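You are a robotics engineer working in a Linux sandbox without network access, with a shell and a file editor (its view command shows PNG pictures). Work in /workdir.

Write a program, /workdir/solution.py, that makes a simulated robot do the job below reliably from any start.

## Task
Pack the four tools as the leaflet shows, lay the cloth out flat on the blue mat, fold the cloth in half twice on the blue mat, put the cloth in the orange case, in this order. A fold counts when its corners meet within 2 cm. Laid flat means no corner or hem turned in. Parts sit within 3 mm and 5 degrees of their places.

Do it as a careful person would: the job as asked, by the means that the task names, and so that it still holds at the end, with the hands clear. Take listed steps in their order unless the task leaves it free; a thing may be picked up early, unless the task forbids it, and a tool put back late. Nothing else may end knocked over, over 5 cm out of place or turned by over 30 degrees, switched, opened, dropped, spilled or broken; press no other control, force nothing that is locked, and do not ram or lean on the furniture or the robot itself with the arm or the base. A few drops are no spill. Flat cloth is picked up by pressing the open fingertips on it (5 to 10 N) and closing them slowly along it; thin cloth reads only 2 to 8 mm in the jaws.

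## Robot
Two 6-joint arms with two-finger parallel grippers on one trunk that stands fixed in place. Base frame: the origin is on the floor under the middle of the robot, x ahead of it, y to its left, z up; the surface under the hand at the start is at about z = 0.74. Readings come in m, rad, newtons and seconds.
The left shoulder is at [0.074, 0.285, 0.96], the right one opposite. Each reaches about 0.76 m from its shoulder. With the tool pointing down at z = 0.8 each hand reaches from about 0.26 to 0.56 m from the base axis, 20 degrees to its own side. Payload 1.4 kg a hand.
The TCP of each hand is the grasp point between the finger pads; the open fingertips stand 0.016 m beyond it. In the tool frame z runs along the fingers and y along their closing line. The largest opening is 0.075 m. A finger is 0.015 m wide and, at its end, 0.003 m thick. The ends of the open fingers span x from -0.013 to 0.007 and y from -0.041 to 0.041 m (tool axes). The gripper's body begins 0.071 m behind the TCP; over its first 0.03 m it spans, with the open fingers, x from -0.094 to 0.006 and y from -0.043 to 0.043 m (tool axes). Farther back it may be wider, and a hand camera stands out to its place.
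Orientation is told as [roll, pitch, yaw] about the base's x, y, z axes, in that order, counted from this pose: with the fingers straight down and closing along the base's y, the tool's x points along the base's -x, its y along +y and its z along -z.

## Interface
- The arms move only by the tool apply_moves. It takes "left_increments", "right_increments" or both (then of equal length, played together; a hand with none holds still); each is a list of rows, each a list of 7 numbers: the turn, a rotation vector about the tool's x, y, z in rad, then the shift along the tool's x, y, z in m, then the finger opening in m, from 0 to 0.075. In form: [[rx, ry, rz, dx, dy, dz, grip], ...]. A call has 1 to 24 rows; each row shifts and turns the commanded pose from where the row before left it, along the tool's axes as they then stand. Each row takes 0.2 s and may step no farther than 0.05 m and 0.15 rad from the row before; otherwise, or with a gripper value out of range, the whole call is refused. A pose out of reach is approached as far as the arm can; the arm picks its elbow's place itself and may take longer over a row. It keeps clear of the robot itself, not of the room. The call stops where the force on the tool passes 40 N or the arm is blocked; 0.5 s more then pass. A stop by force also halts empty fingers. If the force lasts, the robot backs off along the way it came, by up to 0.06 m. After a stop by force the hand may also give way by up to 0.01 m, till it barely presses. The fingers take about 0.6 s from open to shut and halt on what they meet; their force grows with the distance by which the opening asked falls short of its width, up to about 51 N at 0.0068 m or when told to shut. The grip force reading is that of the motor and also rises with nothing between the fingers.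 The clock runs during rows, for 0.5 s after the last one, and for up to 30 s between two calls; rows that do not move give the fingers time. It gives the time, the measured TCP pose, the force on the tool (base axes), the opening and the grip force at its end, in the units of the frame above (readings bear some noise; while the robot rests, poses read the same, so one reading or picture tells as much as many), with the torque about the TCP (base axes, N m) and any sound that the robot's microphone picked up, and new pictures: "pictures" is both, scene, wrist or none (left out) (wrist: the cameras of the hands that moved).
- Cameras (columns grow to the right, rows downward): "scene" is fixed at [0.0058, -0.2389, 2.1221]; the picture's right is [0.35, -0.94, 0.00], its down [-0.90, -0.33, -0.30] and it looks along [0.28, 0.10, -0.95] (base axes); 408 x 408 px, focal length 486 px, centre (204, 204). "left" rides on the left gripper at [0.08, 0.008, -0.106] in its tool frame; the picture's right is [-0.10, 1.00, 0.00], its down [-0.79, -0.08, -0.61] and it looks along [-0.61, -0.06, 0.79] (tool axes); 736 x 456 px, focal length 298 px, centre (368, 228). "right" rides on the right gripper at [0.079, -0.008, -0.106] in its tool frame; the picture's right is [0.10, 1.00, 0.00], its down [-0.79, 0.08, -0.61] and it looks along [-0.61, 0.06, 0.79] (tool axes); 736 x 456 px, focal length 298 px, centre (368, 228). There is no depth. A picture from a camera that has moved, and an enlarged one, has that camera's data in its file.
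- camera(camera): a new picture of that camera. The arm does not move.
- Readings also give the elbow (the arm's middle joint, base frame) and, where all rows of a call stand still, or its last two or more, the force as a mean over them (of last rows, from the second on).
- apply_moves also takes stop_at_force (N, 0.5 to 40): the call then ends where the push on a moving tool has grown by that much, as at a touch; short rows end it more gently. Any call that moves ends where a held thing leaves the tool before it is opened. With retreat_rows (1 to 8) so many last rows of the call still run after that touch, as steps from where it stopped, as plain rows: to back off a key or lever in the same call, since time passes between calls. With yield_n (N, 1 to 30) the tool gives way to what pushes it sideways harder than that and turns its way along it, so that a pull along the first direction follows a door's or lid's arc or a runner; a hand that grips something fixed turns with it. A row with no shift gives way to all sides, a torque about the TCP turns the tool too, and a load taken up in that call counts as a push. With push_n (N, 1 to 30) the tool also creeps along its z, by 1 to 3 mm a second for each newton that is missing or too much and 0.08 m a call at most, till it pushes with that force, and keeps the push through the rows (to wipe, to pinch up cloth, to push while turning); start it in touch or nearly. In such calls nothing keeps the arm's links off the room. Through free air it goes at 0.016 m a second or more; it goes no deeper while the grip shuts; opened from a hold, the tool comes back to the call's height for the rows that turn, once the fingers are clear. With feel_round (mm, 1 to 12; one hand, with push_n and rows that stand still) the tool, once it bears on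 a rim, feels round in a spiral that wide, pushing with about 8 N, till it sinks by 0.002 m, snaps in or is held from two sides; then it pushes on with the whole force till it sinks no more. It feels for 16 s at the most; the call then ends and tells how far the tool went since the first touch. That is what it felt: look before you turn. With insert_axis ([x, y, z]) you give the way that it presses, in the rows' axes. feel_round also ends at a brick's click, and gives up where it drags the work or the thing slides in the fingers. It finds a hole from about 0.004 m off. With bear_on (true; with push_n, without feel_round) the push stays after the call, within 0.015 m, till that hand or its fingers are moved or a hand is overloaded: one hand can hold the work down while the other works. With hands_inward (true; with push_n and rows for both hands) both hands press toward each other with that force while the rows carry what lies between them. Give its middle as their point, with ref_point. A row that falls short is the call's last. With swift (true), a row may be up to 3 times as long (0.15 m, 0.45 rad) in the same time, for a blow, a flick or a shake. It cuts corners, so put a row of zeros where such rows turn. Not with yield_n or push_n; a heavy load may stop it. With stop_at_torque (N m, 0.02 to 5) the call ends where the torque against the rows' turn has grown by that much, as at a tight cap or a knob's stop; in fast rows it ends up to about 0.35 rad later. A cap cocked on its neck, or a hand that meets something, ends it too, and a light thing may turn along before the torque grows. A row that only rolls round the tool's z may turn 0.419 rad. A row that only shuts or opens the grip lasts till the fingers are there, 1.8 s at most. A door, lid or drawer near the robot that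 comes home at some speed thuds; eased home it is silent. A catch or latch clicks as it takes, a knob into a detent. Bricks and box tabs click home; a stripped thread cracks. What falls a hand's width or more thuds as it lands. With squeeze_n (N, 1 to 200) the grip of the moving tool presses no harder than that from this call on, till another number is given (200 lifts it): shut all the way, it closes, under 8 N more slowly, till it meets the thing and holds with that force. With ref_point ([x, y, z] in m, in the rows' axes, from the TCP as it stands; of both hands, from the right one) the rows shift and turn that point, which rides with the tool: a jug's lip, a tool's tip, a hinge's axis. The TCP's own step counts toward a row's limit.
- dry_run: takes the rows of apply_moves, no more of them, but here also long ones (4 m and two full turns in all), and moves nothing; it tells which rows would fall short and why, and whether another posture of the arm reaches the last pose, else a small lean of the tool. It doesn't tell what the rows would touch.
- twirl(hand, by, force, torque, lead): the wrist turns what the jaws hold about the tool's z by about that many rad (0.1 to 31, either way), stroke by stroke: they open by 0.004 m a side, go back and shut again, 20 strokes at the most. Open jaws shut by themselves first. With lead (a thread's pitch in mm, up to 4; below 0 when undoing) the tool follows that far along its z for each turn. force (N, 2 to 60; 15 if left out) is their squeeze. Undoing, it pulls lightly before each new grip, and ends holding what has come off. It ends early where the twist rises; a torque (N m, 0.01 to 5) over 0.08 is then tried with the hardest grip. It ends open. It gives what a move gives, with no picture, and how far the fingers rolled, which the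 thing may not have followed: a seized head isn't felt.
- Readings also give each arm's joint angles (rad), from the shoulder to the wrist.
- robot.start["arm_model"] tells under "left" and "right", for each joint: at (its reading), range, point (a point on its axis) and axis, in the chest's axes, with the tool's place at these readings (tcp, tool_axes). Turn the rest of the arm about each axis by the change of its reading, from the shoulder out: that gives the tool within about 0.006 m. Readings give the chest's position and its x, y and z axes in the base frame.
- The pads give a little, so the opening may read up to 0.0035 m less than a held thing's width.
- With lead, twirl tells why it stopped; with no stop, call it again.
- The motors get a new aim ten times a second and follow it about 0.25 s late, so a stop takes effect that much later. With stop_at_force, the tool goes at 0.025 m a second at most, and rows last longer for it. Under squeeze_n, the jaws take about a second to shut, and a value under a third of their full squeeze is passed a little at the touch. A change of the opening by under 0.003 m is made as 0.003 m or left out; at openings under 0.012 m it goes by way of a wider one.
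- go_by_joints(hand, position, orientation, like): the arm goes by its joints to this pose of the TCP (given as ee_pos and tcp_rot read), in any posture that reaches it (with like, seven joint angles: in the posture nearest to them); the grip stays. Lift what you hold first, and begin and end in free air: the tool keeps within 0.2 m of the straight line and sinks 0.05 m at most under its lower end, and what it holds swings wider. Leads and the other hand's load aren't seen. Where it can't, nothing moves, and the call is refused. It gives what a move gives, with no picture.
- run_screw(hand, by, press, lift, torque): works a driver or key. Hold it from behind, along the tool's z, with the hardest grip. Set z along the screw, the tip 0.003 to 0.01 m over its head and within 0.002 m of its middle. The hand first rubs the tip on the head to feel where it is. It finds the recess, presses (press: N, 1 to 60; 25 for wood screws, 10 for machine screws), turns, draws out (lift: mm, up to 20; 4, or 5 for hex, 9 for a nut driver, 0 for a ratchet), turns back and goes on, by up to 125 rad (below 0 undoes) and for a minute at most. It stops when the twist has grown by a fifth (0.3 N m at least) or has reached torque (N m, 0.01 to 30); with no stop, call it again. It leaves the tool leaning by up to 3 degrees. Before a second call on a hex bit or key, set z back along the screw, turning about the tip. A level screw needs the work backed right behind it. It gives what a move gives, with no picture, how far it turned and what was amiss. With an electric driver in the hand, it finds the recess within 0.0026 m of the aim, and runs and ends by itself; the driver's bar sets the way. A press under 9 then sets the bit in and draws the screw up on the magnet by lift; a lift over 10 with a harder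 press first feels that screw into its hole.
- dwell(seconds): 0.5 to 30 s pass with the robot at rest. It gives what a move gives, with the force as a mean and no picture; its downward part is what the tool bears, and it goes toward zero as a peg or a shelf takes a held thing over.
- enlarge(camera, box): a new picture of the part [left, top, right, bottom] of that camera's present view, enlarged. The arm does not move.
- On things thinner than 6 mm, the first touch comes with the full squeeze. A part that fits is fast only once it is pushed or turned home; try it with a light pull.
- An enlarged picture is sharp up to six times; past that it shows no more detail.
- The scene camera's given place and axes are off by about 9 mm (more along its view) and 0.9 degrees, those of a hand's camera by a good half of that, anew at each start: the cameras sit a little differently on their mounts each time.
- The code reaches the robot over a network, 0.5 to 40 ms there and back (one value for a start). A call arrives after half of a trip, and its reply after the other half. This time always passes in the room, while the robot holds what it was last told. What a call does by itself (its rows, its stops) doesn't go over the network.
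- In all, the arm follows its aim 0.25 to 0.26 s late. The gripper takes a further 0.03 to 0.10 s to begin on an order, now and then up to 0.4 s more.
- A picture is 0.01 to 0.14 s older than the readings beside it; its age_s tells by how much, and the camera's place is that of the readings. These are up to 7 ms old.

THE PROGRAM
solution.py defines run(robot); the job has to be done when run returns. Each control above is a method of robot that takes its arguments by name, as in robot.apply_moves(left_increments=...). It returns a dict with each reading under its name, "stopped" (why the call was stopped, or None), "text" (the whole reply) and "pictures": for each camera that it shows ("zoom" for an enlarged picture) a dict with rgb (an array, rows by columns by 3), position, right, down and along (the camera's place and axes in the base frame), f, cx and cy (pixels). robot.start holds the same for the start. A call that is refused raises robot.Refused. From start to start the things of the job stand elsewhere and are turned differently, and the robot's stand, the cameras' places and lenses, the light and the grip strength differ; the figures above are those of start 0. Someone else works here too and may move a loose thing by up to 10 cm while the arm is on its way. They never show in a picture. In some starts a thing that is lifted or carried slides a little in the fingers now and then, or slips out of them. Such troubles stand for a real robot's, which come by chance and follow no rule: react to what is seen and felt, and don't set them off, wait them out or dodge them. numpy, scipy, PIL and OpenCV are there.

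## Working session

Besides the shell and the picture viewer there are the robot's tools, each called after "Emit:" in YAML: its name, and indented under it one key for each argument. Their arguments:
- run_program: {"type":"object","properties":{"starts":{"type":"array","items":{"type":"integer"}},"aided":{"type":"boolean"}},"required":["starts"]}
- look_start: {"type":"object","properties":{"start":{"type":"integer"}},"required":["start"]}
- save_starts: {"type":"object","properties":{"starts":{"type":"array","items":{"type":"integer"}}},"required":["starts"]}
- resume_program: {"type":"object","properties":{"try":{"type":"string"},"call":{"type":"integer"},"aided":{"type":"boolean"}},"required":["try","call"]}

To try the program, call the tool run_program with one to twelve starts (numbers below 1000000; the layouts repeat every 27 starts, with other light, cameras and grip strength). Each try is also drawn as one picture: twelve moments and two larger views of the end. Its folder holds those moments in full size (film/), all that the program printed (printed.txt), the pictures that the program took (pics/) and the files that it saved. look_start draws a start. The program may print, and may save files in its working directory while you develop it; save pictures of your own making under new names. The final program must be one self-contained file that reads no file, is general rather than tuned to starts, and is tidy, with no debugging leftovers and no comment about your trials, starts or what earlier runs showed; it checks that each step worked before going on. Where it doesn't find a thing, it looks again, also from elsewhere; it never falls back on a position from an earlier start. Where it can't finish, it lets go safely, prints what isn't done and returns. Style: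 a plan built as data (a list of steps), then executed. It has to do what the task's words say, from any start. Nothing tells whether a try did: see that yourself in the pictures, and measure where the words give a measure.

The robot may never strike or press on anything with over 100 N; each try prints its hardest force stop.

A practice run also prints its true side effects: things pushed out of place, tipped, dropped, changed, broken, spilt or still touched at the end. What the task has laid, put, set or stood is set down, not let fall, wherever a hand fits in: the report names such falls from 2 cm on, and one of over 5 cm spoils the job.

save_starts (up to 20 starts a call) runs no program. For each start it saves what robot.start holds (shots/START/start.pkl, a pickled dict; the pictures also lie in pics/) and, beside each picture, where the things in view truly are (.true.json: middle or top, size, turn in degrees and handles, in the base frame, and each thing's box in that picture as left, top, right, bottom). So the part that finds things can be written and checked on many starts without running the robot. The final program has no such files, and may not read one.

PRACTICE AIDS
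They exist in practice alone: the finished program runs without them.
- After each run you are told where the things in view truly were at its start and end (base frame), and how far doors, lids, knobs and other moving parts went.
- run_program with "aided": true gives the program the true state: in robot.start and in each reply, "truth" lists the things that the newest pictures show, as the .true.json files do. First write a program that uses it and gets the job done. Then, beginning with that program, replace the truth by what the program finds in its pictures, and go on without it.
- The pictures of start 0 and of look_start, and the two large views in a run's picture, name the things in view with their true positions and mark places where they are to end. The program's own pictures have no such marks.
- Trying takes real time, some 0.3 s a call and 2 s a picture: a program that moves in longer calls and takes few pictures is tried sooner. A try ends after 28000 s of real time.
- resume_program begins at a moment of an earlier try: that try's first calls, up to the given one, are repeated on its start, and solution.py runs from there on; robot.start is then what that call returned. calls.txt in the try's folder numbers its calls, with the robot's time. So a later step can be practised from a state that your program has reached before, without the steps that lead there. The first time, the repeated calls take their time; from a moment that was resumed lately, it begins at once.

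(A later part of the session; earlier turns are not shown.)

```bash
cd /workdir/dev; ls; wc -l src/*.py; cat e22.py; cat t5.py
```

```text
an1.py
an2.py
an3.py
build.py
e1.py
e10.py
e11.py
e12.py
e13.py
e14.py
e15.py
e16.py
e17.py
e18.py
e19.py
e2.py
e20.py
e21.py
e22.py
e3.py
e3b.py
e4.py
e4b.py
e5.py
e6.py
e7.py
e8.py
e9.py
ed.py
kin0.py
lib0.py
lib1.py
m1.png
m2.png
mock.py
mont.py
poses.pkl
q.py
q1.py
q10.py
q11.py
q12.py
q13.py
q2.py
q3.py
q4.py
q5.py
q6.py
q7.py
q8.py
q9.py
sol.py
src
src_025
src_038
src_old
t1.py
t2.py
t3.py
t4.py
t5.py
tools.py
views.py
x0.py
   66 src/05_dbg.py
  189 src/10_geometry.py
   85 src/15_shapes.py
  205 src/20_vision.py
  129 src/30_arm.py
  314 src/40_rig.py
  142 src/60_sheet.py
  443 src/70_cloth.py
  140 src/75_fold.py
 1713 total
def corners(t):
    c=np.array(DBG.truth['cloth']['own_corners']);print(t,((c-c[2])*1000).round().astype(int).tolist(),DBG.truth['cloth']['lies_open'])
Z=(248,125,488,274)
def drag(rig,inward,middle,bank=0):
    arm, way, drag = rig.arms["right"], -left_of(AHEAD), 0.12
    tail, last_tail = arm.tip[:2] + drag * inward, middle + (CLOTH / 4 - 0.01 - drag) * way
    reach = norm(last_tail - tail)
    curve = interpolate.CubicHermiteSpline([0, 1], [tail, last_tail], [-0.7 * reach * inward, 1.3 * reach * way])
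    heading, stops = attitude(arm.pose[1])[0] - bearing(-inward), []
    for share in np.linspace(0, 1, 16)[1:]:
        forward_way = unit(curve(share, 1))
        spot = curve(share) + drag * forward_way
        height = np.interp((spot - middle) @ way, [-0.19, -0.13, -0.03, 0.03, 0.06], [0.04, 0.07, 0.075, 0.045, 0.012])
        stops.append({"right": (at(spot, MAT_Z + height), heading + bearing(forward_way))})
    for part in (stops[:5], stops[5:10], stops[10:]):
        carry_cloth(rig, part, step=0.018); rig.look("right", learn=False); corners("drag")
def run(robot):
    rig,ex=find_state(robot)
    sheet=watch_mat(rig);corners('start')
    m=np.array(DBG.truth['service case']['centre'][:2])-[0.037,0]
    rig.park("left");arm=rig.arms['right']
    spine, inward = sheet.side_middle(SPINEWARD, 1)
    W=0.034;B=np.radians(52)
    heading=bearing(-left_of(inward));R=aim(heading,0,B);low=R@[0,-np.sign(R[2,1])*(W/2+0.0035),TIP]
    P=lambda d,z=0:at(spine+d*inward,MAT_Z+z)-low
    print(rig.lack({'right':arm.joints_for(np.array([P(-0.015,0.03),P(0.012)]),R)},W),rig.gaps({'right':arm.joints_for(np.array([P(-0.015,0.03),P(0.012)]),R)},W))
    rig.travel({'right':(P(-0.015,0.035),R,W)},rest=1)
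    press_down(rig,{'right':(P(-0.012),R)},2.5);rig.look('right',window=Z)
    rig.go('right',*arm.pressing(P(0.012),R,2.5,2.0*inward),step=0.007,rest=1);rig.look('right',window=Z);print(np.round((arm.pose[0]-P(0.012))*1000),inward);corners('slid')
    rig.set_grip('right',0.0,rest=2);rig.look('right',window=Z);corners('shut');print(arm.opening)
    rig.carry([{'right':(arm.tip+at(0.008*inward,0.025),(heading,0,0.3))}],step=0.02,rest=1);rig.look('right',learn=False);corners('lifted');print(arm.opening)
    drag(rig,inward,m)
    rig.shift(["right"], np.zeros(3), grip=0.03, rows=2, rest=1)
    rig.shift(["right"], 0.08*UP, step=0.018)
    watch_patch(rig,'right',patch_of_table(m,0.1,0.1)).sides();corners('stowed')
from tools import *
import mock,runpy
os.chdir('/tmp/mock')
G=runpy.run_path('/workdir/solution.py')
def newrig(n):
    m=mock.Mock(n);rig=G['Rig'](m);rig.mat=np.r_[m.T['blue mat']['top'][:2],0];G['DBG'].truth.update(m.T);G['blocks'](rig)
    for k in('screen spray','module puller','dusting brush','pocket torch'): rig.blocks.pop(k,None)
    return rig
if __name__=='__main__':
  for n in (11,3,25,19,18,0):
    rig=newrig(n);arm=rig.arms['right'];print(n,rig.mat)
    for y in (0.0,0.08):
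      for a in(-45,-60,-75,-90):
        way=along(np.radians(a));site=site_on_mat(rig,[max(rig.mat[0]-0.06,0.35),y+rig.mat[1]/3],0.107);spine=site+0.077*way;o=[]
        for B in (40,50,58):
            h=bearing(left_of(way));hs=np.linspace(-0.3,0.3,5);ts=np.linspace(-0.3,0.4,5);H,T=np.meshgrid(hs,ts);R=aim(h+H.ravel(),T.ravel(),np.radians(B))
            low=R@[0,-0.02,TIP];q=arm.joints_for(np.array([at(spine+0.015*way,MAT_Z+0.03)-low,at(spine-0.012*way,MAT_Z)-low]),R)
            L=rig.lack({'right':q},0.034,skip=['left'],gap=0.014,slack=0.05).max(0);o.append((round(L[12],1),round(L.min(),1)))
        tot=[]
        for u,z in((-0.13,0.92),(-0.02,0.80),(0.062,0.75)):
            c=site+u*way;hd=bearing(left_of(way))
            P,l=rig.posed({'right':(at(c-0.063*left_of(way),z),(hd,0,0)),'left':(at(c+0.063*left_of(way),z),(hd-np.pi,0,0))},{'right':(None,aim(hd,0.4)),'left':(None,aim(hd-np.pi,0.3))})
            tot.append((round(float(l),1),*[np.round(np.degrees(wrap(attitude(P[k][1])-[hd-np.pi*(k=='left'),0,0]))).astype(int).tolist() for k in P]))
        print('  ',y,a,o,str(tot).replace(' ',''))
```

```bash
cd /workdir/dev; cat src/10_geometry.py src/15_shapes.py src/20_vision.py
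```

```text
"""Pack the service case, spread the cloth, fold it twice and put it in the case."""
import functools
import itertools
import re

import cv2
import numpy as np
from scipy import interpolate, ndimage, optimize
from scipy.spatial import cKDTree
from scipy.spatial.transform import Rotation

TABLE_Z = 0.740
MAT_Z = 0.742
MAT_HALF = np.array([0.200, 0.205])
OPEN = 0.075
TIP = 0.016
TOE = 0.006
UP = np.array([0.0, 0.0, 1.0])
SIDE = {"left": 1, "right": -1}
OTHER = {"left": "right", "right": "left"}


class Trouble(Exception):
    """A step did not have the wanted result."""


# ---------------------------------------------------------------- geometry

DOWN = np.diag([-1.0, 1.0, -1.0])


def rot(axis, angle):
    """The rotation about the x, y or z axis (0, 1, 2) by an angle, or one for each of many angles."""
    i, j = (axis + 1) % 3, (axis + 2) % 3
    R = np.zeros(np.shape(angle) + (3, 3))
    R[..., axis, axis] = 1
    R[..., i, i] = R[..., j, j] = np.cos(angle)
    R[..., j, i], R[..., i, j] = np.sin(angle), -np.sin(angle)
    return R


rot_x, rot_y, rot_z = (functools.partial(rot, axis) for axis in range(3))


def exp_rot(v):
    return cv2.Rodrigues(np.array(v, float))[0]


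def log_rot(R):
    return Rotation.from_matrix(R).as_rotvec()


def aim(heading=0.0, tilt=0.0, bank=0.0, spin=0.0):
    """Tool axes with the fingers' wide side to a heading, tilted from the vertical toward it and banked to its left."""
    return rot_z(heading) @ rot_y(-np.asarray(tilt)) @ rot_x(bank) @ rot_z(spin) @ DOWN


def attitude(R):
    """The heading, tilt and bank of tool axes."""
    M = R @ DOWN
    return np.array([bearing(M[:, 0]), np.arcsin(np.clip(M[2, 0], -1, 1)), np.arctan2(M[2, 1], M[2, 2])])


def turned(R, v):
    return (R @ np.asarray(v)[..., None])[..., 0]


def parts(v):
    """The components of a vector or of many vectors, one by one."""
    return np.moveaxis(np.asarray(v, float), -1, 0)


def norm(v):
    return np.linalg.norm(v, axis=-1)


def unit(v):
    v = np.asarray(v, float)
    return v / (norm(v)[..., None] + 1e-12)


def at(xy, z):
    """The point or points xy at the height z."""
    xy = np.asarray(xy, float)[..., :2]
    return np.concatenate([xy, np.broadcast_to(np.asarray(z, float)[..., None], xy.shape[:-1] + (1,))], -1)


def bearing(v):
    return np.arctan2(*parts(v)[1::-1])


def along(angle):
    return np.stack([np.cos(angle), np.sin(angle)], -1)


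def left_of(v):
    return np.stack([-v[..., 1], v[..., 0]], -1)


def wrap(angle, period=2 * np.pi):
    return (angle + period / 2) % period - period / 2


def place(pose, points):
    """Points of a thing that stands at pose = (x, y, yaw), in the base frame."""
    points = np.asarray(points, float)
    n = points.shape[-1]
    return points @ rot_z(pose[2])[:n, :n].T + np.array([pose[0], pose[1], 0.0])[:n]


def rectangle(half):
    return np.array([[-1, -1], [1, -1], [1, 1], [-1, 1]]) * np.asarray(half)


def minimise(cost, seeds, spread, rounds=5, count=100):
    """Search at random around the best so far; cost rates many candidates at once. Gives the best one."""
    draw = np.random.default_rng(0).standard_normal
    tried = np.array(seeds, float)
    for shrink in np.geomspace(1, 0.12, rounds):
        best = tried[np.argsort(cost(tried))[:4]]
        around = best[np.arange(count) % len(best)]
        tried = np.concatenate([best, around + shrink * np.asarray(spread) * draw(around.shape)])
    return tried[np.argmin(cost(tried))]


# -------------------------------------------------------------- kinematics

JOINT_LOW = np.array([-2.583, -1.536, 0.035, -1.536, 0.035, -2.059])
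JOINT_HIGH = np.array([3.019, 2.059, 3.054, 1.536, 3.107, 2.059])
UPPER_ARM, FOREARM, WRIST = 0.264, np.array([0.245, 0.0, 0.06]), 0.074
WRIST_TO_TCP = np.array([0.044, 0.0, 0.1663])


def shoulder(hand):
    return np.array([0.06, 0.3 * SIDE[hand], 0.96])


def forward(hand, q):
    """TCP position, tool axes, and a point on and the direction of each joint's axis, of one posture or many."""
    s, q = SIDE[hand], parts(q)
    R = rot_z(-s * q[0])
    points, axes = [np.broadcast_to(shoulder(hand), R.shape[:-1])], [-s * R[..., 2]]
    for link, turn in (([0.02, 0, 0], q[1]), ([0, 0, UPPER_ARM], q[2] - np.pi / 2), (FOREARM, q[3] - np.pi / 2)):
        points.append(points[-1] + R @ link)
        axes.append(R[..., 1])
        R = R @ rot_y(turn)
    points += [points[-1] - WRIST * R[..., 2]] * 2
    axes.append(s * R[..., 0])
    R = R @ rot_x(s * (q[4] - np.pi / 2))
    axes.append(s * R[..., 2])
    R = R @ rot_z(s * q[5]) @ DOWN
    return points[-1] + R @ WRIST_TO_TCP, R, np.stack(points, -2), np.stack(axes, -2)


def inverse(hand, p, R):
    """Elbow-up joint angles for one tool pose or many; one that is too far gets an overstretched elbow."""
    s = SIDE[hand]
    w = p - R @ WRIST_TO_TCP - shoulder(hand)
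    heading = bearing(w)
    M = rot_z(-heading) @ R @ DOWN
    pitch = np.arctan2(M[..., 0, 2], M[..., 2, 2])
    x = norm(w[..., :2]) - 0.02 + WRIST * np.sin(pitch)
    z = w[..., 2] + WRIST * np.cos(pitch)
    fore = norm(FOREARM)
    wanted = (x * x + z * z - UPPER_ARM ** 2 - fore ** 2) / (2 * UPPER_ARM * fore)
    c = np.clip(wanted, -1, 1)
    bend = np.arccos(c)
    lift = np.arctan2(x, z) - np.arctan2(fore * np.sin(bend), UPPER_ARM + fore * c)
    elbow = bend + np.arctan2(FOREARM[2], FOREARM[0]) + c - wanted
    return np.stack([-s * heading, lift, elbow, pitch + np.pi - lift - elbow,
                     np.pi / 2 - s * np.arcsin(np.clip(M[..., 1, 2], -1, 1)),
                     s * np.arctan2(M[..., 1, 0], M[..., 1, 1])], -1)


def joint_room(q):
    """How far a posture is from the nearest joint limit and from the stretched elbow."""
    return np.minimum(np.minimum(q - JOINT_LOW, JOINT_HIGH - q).min(-1), (q[..., 2] - 0.40) / 2)


def gravity_torque(hand, q):
    p, R, points, axes = forward(hand, q)
    base, upper, elbow, fore, wrist, _ = np.moveaxis(points, -2, 0)
    centres = np.stack([base, (upper + elbow) / 2, (elbow + fore) / 2, wrist, wrist + 0.03 * R[..., 2],
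                        p + R @ [-0.035, 0, -0.1]], -2)
    borne = np.triu(np.ones((6, 6))) * -9.81 * np.array([0, 1.2, 1.0, 0.45, 0.4, 0.7])
    lever = borne @ centres - points * borne.sum(1)[:, None]
    return lever[..., 1] * axes[..., 0] - lever[..., 0] * axes[..., 1]


# ------------------------------------------------------------------ shapes

def box(xs, ys, zs):
    return np.array([[x, y, z] for x in xs for y in ys for z in zs], float)


# Cross-sections of a finger: z, least x, greatest x, thickness.
FINGER = ((0.016, -0.007, 0.007, 0.0035), (0.0, -0.013, 0.007, 0.006), (-0.02, -0.030, 0.007, 0.012),
          (-0.036, -0.055, 0.008, 0.019), (-0.048, -0.094, 0.008, 0.024), (-0.064, -0.094, 0.008, 0.028))
HAND_BODY = [box((-0.094, 0.004), (-0.045, 0.045), (-0.058, -0.075)),
             box((-0.090, 0.000), (-0.043, 0.043), (-0.075, -0.098)),
             box((-0.075, -0.013), (-0.031, 0.031), (-0.098, -0.200))]
HAND_CAMERA = [box((-0.020, 0.080), (-0.012, 0.012), (-0.115, -0.130)),
               box((0.070, 0.104), (-0.022, 0.022), (-0.103, -0.138))]
HAND_BALLS = np.array([[0, 0, 0.004, 0.013], [-0.008, 0, -0.018, 0.018], [-0.02, 0, -0.042, 0.026],
                       [-0.048, 0, -0.05, 0.02], [-0.078, 0.02, -0.056, 0.016], [-0.078, -0.02, -0.056, 0.016],
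                       [-0.044, 0, -0.125, 0.034], [-0.044, 0, -0.16, 0.038], [0.087, 0, -0.12, 0.024]]
                      + [[x, 0, -0.122, 0.014] for x in (0, 0.028, 0.056)]
                      + [[x, y, -0.078, 0.024] for x in (-0.076, -0.045, -0.012) for y in (-0.024, 0.024)])
WRIST_BALLS = np.array([[-0.039, 0, 0, 0.046], [0, 0, 0, 0.038], [0, 0, 0.04, 0.035]]
                       + [[x, y, 0.07, 0.024] for x, y in ((0.016, 0), (-0.016, 0), (0, 0.016), (0, -0.016))])
BALL_RADII = np.r_[HAND_BALLS[:, 3], WRIST_BALLS[:, 3], [0.05] * 13]
HAND_CORNERS = np.vstack([box((-0.094, 0.008), (-0.05, 0.05), (-0.05,)), HAND_CAMERA[1]])
PLATFORM = box((-0.155, 0.155), (-0.47, 0.47), (0.79, 0.865))
LATTICE = np.array([np.einsum("i,j,k->ijk", [1 - a, a], [1 - b, b], [1 - c, c]).ravel()
                    for a, b, c in box(np.linspace(0, 1, 4), (0, 0.5, 1), (0, 0.5, 1))])


def finger_solids(opening):
    solids = []
    for side in (-1, 1):
        rings = [box((low, high), (side * opening / 2, side * (opening / 2 + thick)), (z,))
                 for z, low, high, thick in FINGER]
        solids += [np.stack(pair, 1).reshape(8, 3) for pair in zip(rings, rings[1:])]
    return solids


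@functools.lru_cache(maxsize=None)
def hand_points(opening_mm):
    return np.vstack([LATTICE @ solid for solid in finger_solids(opening_mm / 1000) + HAND_BODY + HAND_CAMERA])


def carried(points, p, R):
    """Points given in the tool frame, at one tool pose or at each of many."""
    return points @ R.swapaxes(-1, -2) + p[..., None, :]


def link_balls(p, R, joints, axes):
    """Centres of the balls that cover an arm from its fingertips to its shoulder."""
    _, upper, elbow, fore, wrist, _ = np.moveaxis(joints, -2, 0)
    down, side = (wrist - fore) / WRIST, axes[..., 3, :]
    return np.concatenate([carried(HAND_BALLS[:, :3], p, R),
                           carried(WRIST_BALLS[:, :3], wrist, np.stack([down, side, np.cross(down, side)], -1)),
                           np.linspace(fore, elbow, 8, axis=-2), np.linspace(elbow, upper, 6, axis=-2)[..., 1:, :]], -2)


def ball_gap(first, second, radii):
    """The least gap between two sets of balls, given the sums of their radii."""
    first, second = first.astype(np.float32), second.astype(np.float32)
    squares = (first ** 2).sum(-1)[..., None] + (second ** 2).sum(-1)[..., None, :] - 2 * first @ second.swapaxes(-1, -2)
    return (np.sqrt(np.abs(squares)) - np.float32(radii)).min((-1, -2))


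class Block:
    """An upright obstacle: a box at pose (x, y, yaw), rounded by radius; its -x face may lean back."""

    def __init__(self, pose, half, top, bottom=TABLE_Z, radius=0.0, lean=0.0):
        self.pose, self.half, self.top, self.bottom = np.array(pose, float), np.array(half, float), top, bottom
        self.radius, self.lean = radius, lean

    def distance(self, points):
        local = (points[..., :2] - self.pose[:2]) @ rot_z(self.pose[2])[:2, :2]
        z = points[..., 2]
        beyond = np.abs(local) - self.half
        if self.lean:
            face = (-self.half[0] - local[..., 0]) * np.cos(self.lean) + (z - self.bottom) * np.sin(self.lean)
            beyond[..., 0] = np.maximum(beyond[..., 0], face)
        flat = norm(np.maximum(beyond, 0)) + np.minimum(beyond.max(-1), 0) - self.radius
        rise = np.maximum(z - self.top, self.bottom - z)
        return np.hypot(np.maximum(flat, 0), np.maximum(rise, 0)) + np.minimum(np.maximum(flat, rise), 0)



BODY = [Block((0, 0, 0), (0.155, 0.47), 0.865, 0.79), Block((0, 0, 0), (0.11, 0.17), 1.05, 0.79)]

# ---------------------------------------------------------------- pictures

class View:
    """A picture with the best known pose of its camera."""

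    def __init__(self, picture, gain=None):
        rgb = picture["rgb"].astype(np.float32)
        self.gain = white_balance(rgb) if gain is None else gain
        self.rgb = cv2.GaussianBlur(rgb * self.gain, (0, 0), 0.7)
        self.size = np.array(rgb.shape[1::-1])
        self.f = float(picture["f"])
        self.centre = np.array([picture["cx"], picture["cy"]], float) - 0.5
        self.p = np.array(picture["position"], float)
        self.R = Rotation.from_matrix(np.array([picture[k] for k in ("right", "down", "along")]).T).as_matrix()
        self.blocked = np.zeros(rgb.shape[:2], bool)

    def pixels(self, points):
        x = (np.asarray(points) - self.p) @ self.R
        return self.f * x[..., :2] / np.maximum(x[..., 2:], 1e-3) + self.centre

    def sight(self, pixels):
        """Lines of sight in the camera's axes, with a depth of one."""
        return at((np.asarray(pixels, float) - self.centre) / self.f, 1.0)

    def on_level(self, pixels, z):
        rays = self.sight(pixels) @ self.R.T
        return self.p + rays * ((z - self.p[2]) / np.minimum(rays[..., 2], -1e-3))[..., None]

    def sample(self, image, pixels, outside=0.0):
        where = [pixels[..., 1], pixels[..., 0]]
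        if image.ndim == 3:
            return np.stack([self.sample(image[..., k], pixels, outside) for k in range(image.shape[2])], -1)
        return ndimage.map_coordinates(image.view(np.uint8) if image.dtype == bool else image, where,
                                       output=np.float32, order=1, cval=outside)

    def free(self, pixels):
        return self.sample(self.blocked, pixels, 1.0) < 0.01

    def shadow(self, solids):
        """The mask of the pixels that convex solids cover."""
        mask = np.zeros(self.size[::-1], np.uint8)
        for solid in solids:
            depth = (solid - self.p) @ self.R[:, 2] - 0.005
            front, back = np.flatnonzero(depth > 0), np.flatnonzero(depth <= 0)
            cuts = [solid[i] + (solid[j] - solid[i]) * depth[i] / (depth[i] - depth[j]) for i in front for j in back]
            if len(front):
                corners = np.clip(self.pixels(np.vstack([solid[front]] + cuts)), -3e4, 3e4)
                cv2.fillConvexPoly(mask, cv2.convexHull(np.round(corners).astype(np.int32)), 1)
        return mask > 0

    def shift(self, twist):
        self.p = self.p + twist[:3]
        self.R = exp_rot(twist[3:]) @ self.R


def white_balance(rgb):
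    """Channel gains that make the table and the walls a neutral grey."""
    px = rgb[::4, ::4].reshape(-1, 3)
    px = px[(px.min(1) > 60) & (px.max(1) < 245)]
    gain = np.ones(3, np.float32)
    for spread in (0.3, 0.15):
        scaled = px * gain
        grey = px[np.ptp(scaled, axis=1) < spread * scaled.max(1)]
        if len(grey) > 50:
            gain = 1 / np.median(grey / grey.mean(1, keepdims=True), 0)
    return gain.astype(np.float32)


def contrast(a, b):
    return (a - b) / (a + b + 10)


def is_mat(rgb):
    r, g, b = np.moveaxis(rgb, -1, 0)
    return (contrast(b, r) > 0.22) & (contrast(g, r) > 0.09) & (b > 40)


def is_table(rgb):
    return (rgb.min(-1) > 62) & (np.ptp(rgb, axis=-1) < 0.22 * rgb.max(-1))


def is_cloth(rgb):
    r, g, b = np.moveaxis(rgb, -1, 0)
    return (contrast(g, b) > 0.2) & (g > 0.72 * r) & (g < 1.15 * r)


def is_yellowish(rgb):
    r, g, b = np.moveaxis(rgb, -1, 0)
    return (g > 1.5 * b) & (g > 0.6 * r)


def is_orange(rgb):
    r, g, b = np.moveaxis(rgb, -1, 0)
    return (contrast(r, b) > 0.25) & (g < 0.7 * r) & (g - b > 0.14 * (r - b))


def grown(mask, pixels):
    """A mask grown by so many pixels, or shrunk if they are below zero."""
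    size = 2 * int(round(abs(pixels))) + 1
    disc = cv2.getStructuringElement(cv2.MORPH_ELLIPSE, (size, size))
    return (cv2.dilate if pixels > 0 else cv2.erode)(mask.astype(np.uint8), disc) > 0


def patches(mask, least):
    """The connected patches of a mask with at least so many pixels, largest first."""
    count, labels, stats, _ = cv2.connectedComponentsWithStats(mask.astype(np.uint8))
    order = sorted(range(1, count), key=lambda i: -stats[i, 4])
    return [labels == i for i in order if stats[i, 4] >= least]


def outline(mask, step=1):
    """Outer boundary pixels of a mask and their outward normals."""
    contours, _ = cv2.findContours(mask.astype(np.uint8), cv2.RETR_EXTERNAL, cv2.CHAIN_APPROX_NONE)
    if not contours:
        return np.zeros((0, 2)), np.zeros((0, 2))
    points = np.vstack([c[::step, 0] for c in contours])
    soft = cv2.GaussianBlur(mask.astype(np.float32), (0, 0), 2.5)
    slope = np.dstack([cv2.Sobel(soft, cv2.CV_32F, 1, 0), cv2.Sobel(soft, cv2.CV_32F, 0, 1)])
    return points.astype(float), -unit(slope[points[:, 1], points[:, 0]])


def steepest(profiles, offsets):
    """Where along each profile its values fall fastest, and by how much they fall there."""
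    fall = profiles[:, :-1] - profiles[:, 1:]
    middles = (offsets[:-1] + offsets[1:]) / 2
    near = np.abs(middles - middles[fall.argmax(1)][:, None]) <= 4 * (offsets[1] - offsets[0])
    weights = np.maximum(fall - 0.3 * fall.max(1, keepdims=True), 0) * near
    return weights @ middles / (weights.sum(1) + 1e-9), (fall * near).sum(1)


def mat_border(view):
    """Pixels where the mat meets the bare table, and their outward normals."""
    mask = sum(patches(is_mat(view.rgb) & ~view.blocked, 600), np.zeros(view.blocked.shape, int))
    points, normals = outline(mask, 3)
    offsets = np.arange(-5, 5.1, 0.5)
    line = points[:, None] + offsets[:, None] * normals[:, None]
    colours = view.sample(view.rgb, line)
    good = is_table(colours[:, -3:].mean(1)) & view.free(line).all(1)
    shift, _ = steepest(colours[..., 2] - colours[..., 0], offsets)
    return (points + shift[:, None] * normals)[good], normals[good]


def border_on_table(view, border):
    points, normals = border
    spots = view.on_level(points, MAT_Z)[:, :2]
    ahead = view.on_level(points + left_of(normals), MAT_Z)[:, :2]
    return spots, left_of(unit(ahead - spots))


def find_mat(views):
    """The mat's rough pose (x, y, yaw), or None if too little of its border is in view."""
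    spots, normals = map(np.vstack, zip(*[border_on_table(v, mat_border(v)) for v in views]))
    near = norm(spots) < 1.0
    spots, normals = spots[near], normals[near]
    if len(spots) < 40:
        return None
    yaw = np.angle(np.exp(4j * np.arctan2(normals[:, 1], normals[:, 0])).sum()) / 4
    middle = []
    for axis, half in zip((along(yaw), left_of(along(yaw))), MAT_HALF):
        facing = normals @ axis
        votes = (spots @ axis - np.sign(facing) * half)[np.abs(facing) > 0.97]
        if len(votes) < 15:
            return None
        support = (np.abs(votes - votes[:, None]) < 0.02).sum(1)
        middle.append(np.median(votes[np.abs(votes - votes[support.argmax()]) < 0.05]))
    return np.r_[place((0, 0, yaw), middle), yaw]


def line_misfit(view, sights, starts, ends):
    """Distances (px) of lines of sight from projected edges, and their slopes by the camera's twist."""
    plane = np.cross(starts - view.p, ends - view.p)
    scale = view.f / norm((plane @ view.R)[:, :2])
    rays = sights @ view.R.T
    slopes = np.hstack([np.cross(rays, ends - starts), np.cross(rays, plane)])
    return (plane * rays).sum(1) * scale, slopes * scale[:, None]


def register(view, mat, spread):
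    """Move a view's camera till the mat's border fits; spread is the covariance of its pose before.

    Returns the information matrix and the gradient that the border gives, or None.
    """
    border = mat_border(view)
    if len(border[0]) < 25:
        return None
    corners = at(place(mat, rectangle(MAT_HALF)), MAT_Z)
    outward = -left_of(unit(np.roll(corners, -1, 0) - corners)[:, :2])
    sights = view.sight(border[0])
    prior, moved, before = np.linalg.inv(spread), np.zeros(6), (view.p, view.R)
    first = 3 * view.f * np.sqrt(np.trace(spread[3:, 3:]))
    for scale in np.r_[np.geomspace(max(first / 2, 2), 1, 8), 1, 1]:
        spots, normals = border_on_table(view, border)
        side = (normals @ outward.T).argmax(1)
        misfit, slopes = line_misfit(view, sights, corners[side], corners[(side + 1) % 4])
        weights = ((normals * outward[side]).sum(1) > 0.9) / (1 + (misfit / scale) ** 2) ** 2 / (1.5 * scale) ** 2
        information, gradient = slopes.T @ (slopes * weights[:, None]), slopes.T @ (weights * misfit)
        step = -np.linalg.solve(information + prior, gradient + prior @ moved)
        view.shift(step)
        moved += step
    if (np.abs(misfit) < 1).sum() < max(25, 0.4 * len(misfit)) or moved @ prior @ moved > 60:
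        view.p, view.R = before
        return None
    return information, gradient + information @ step
```

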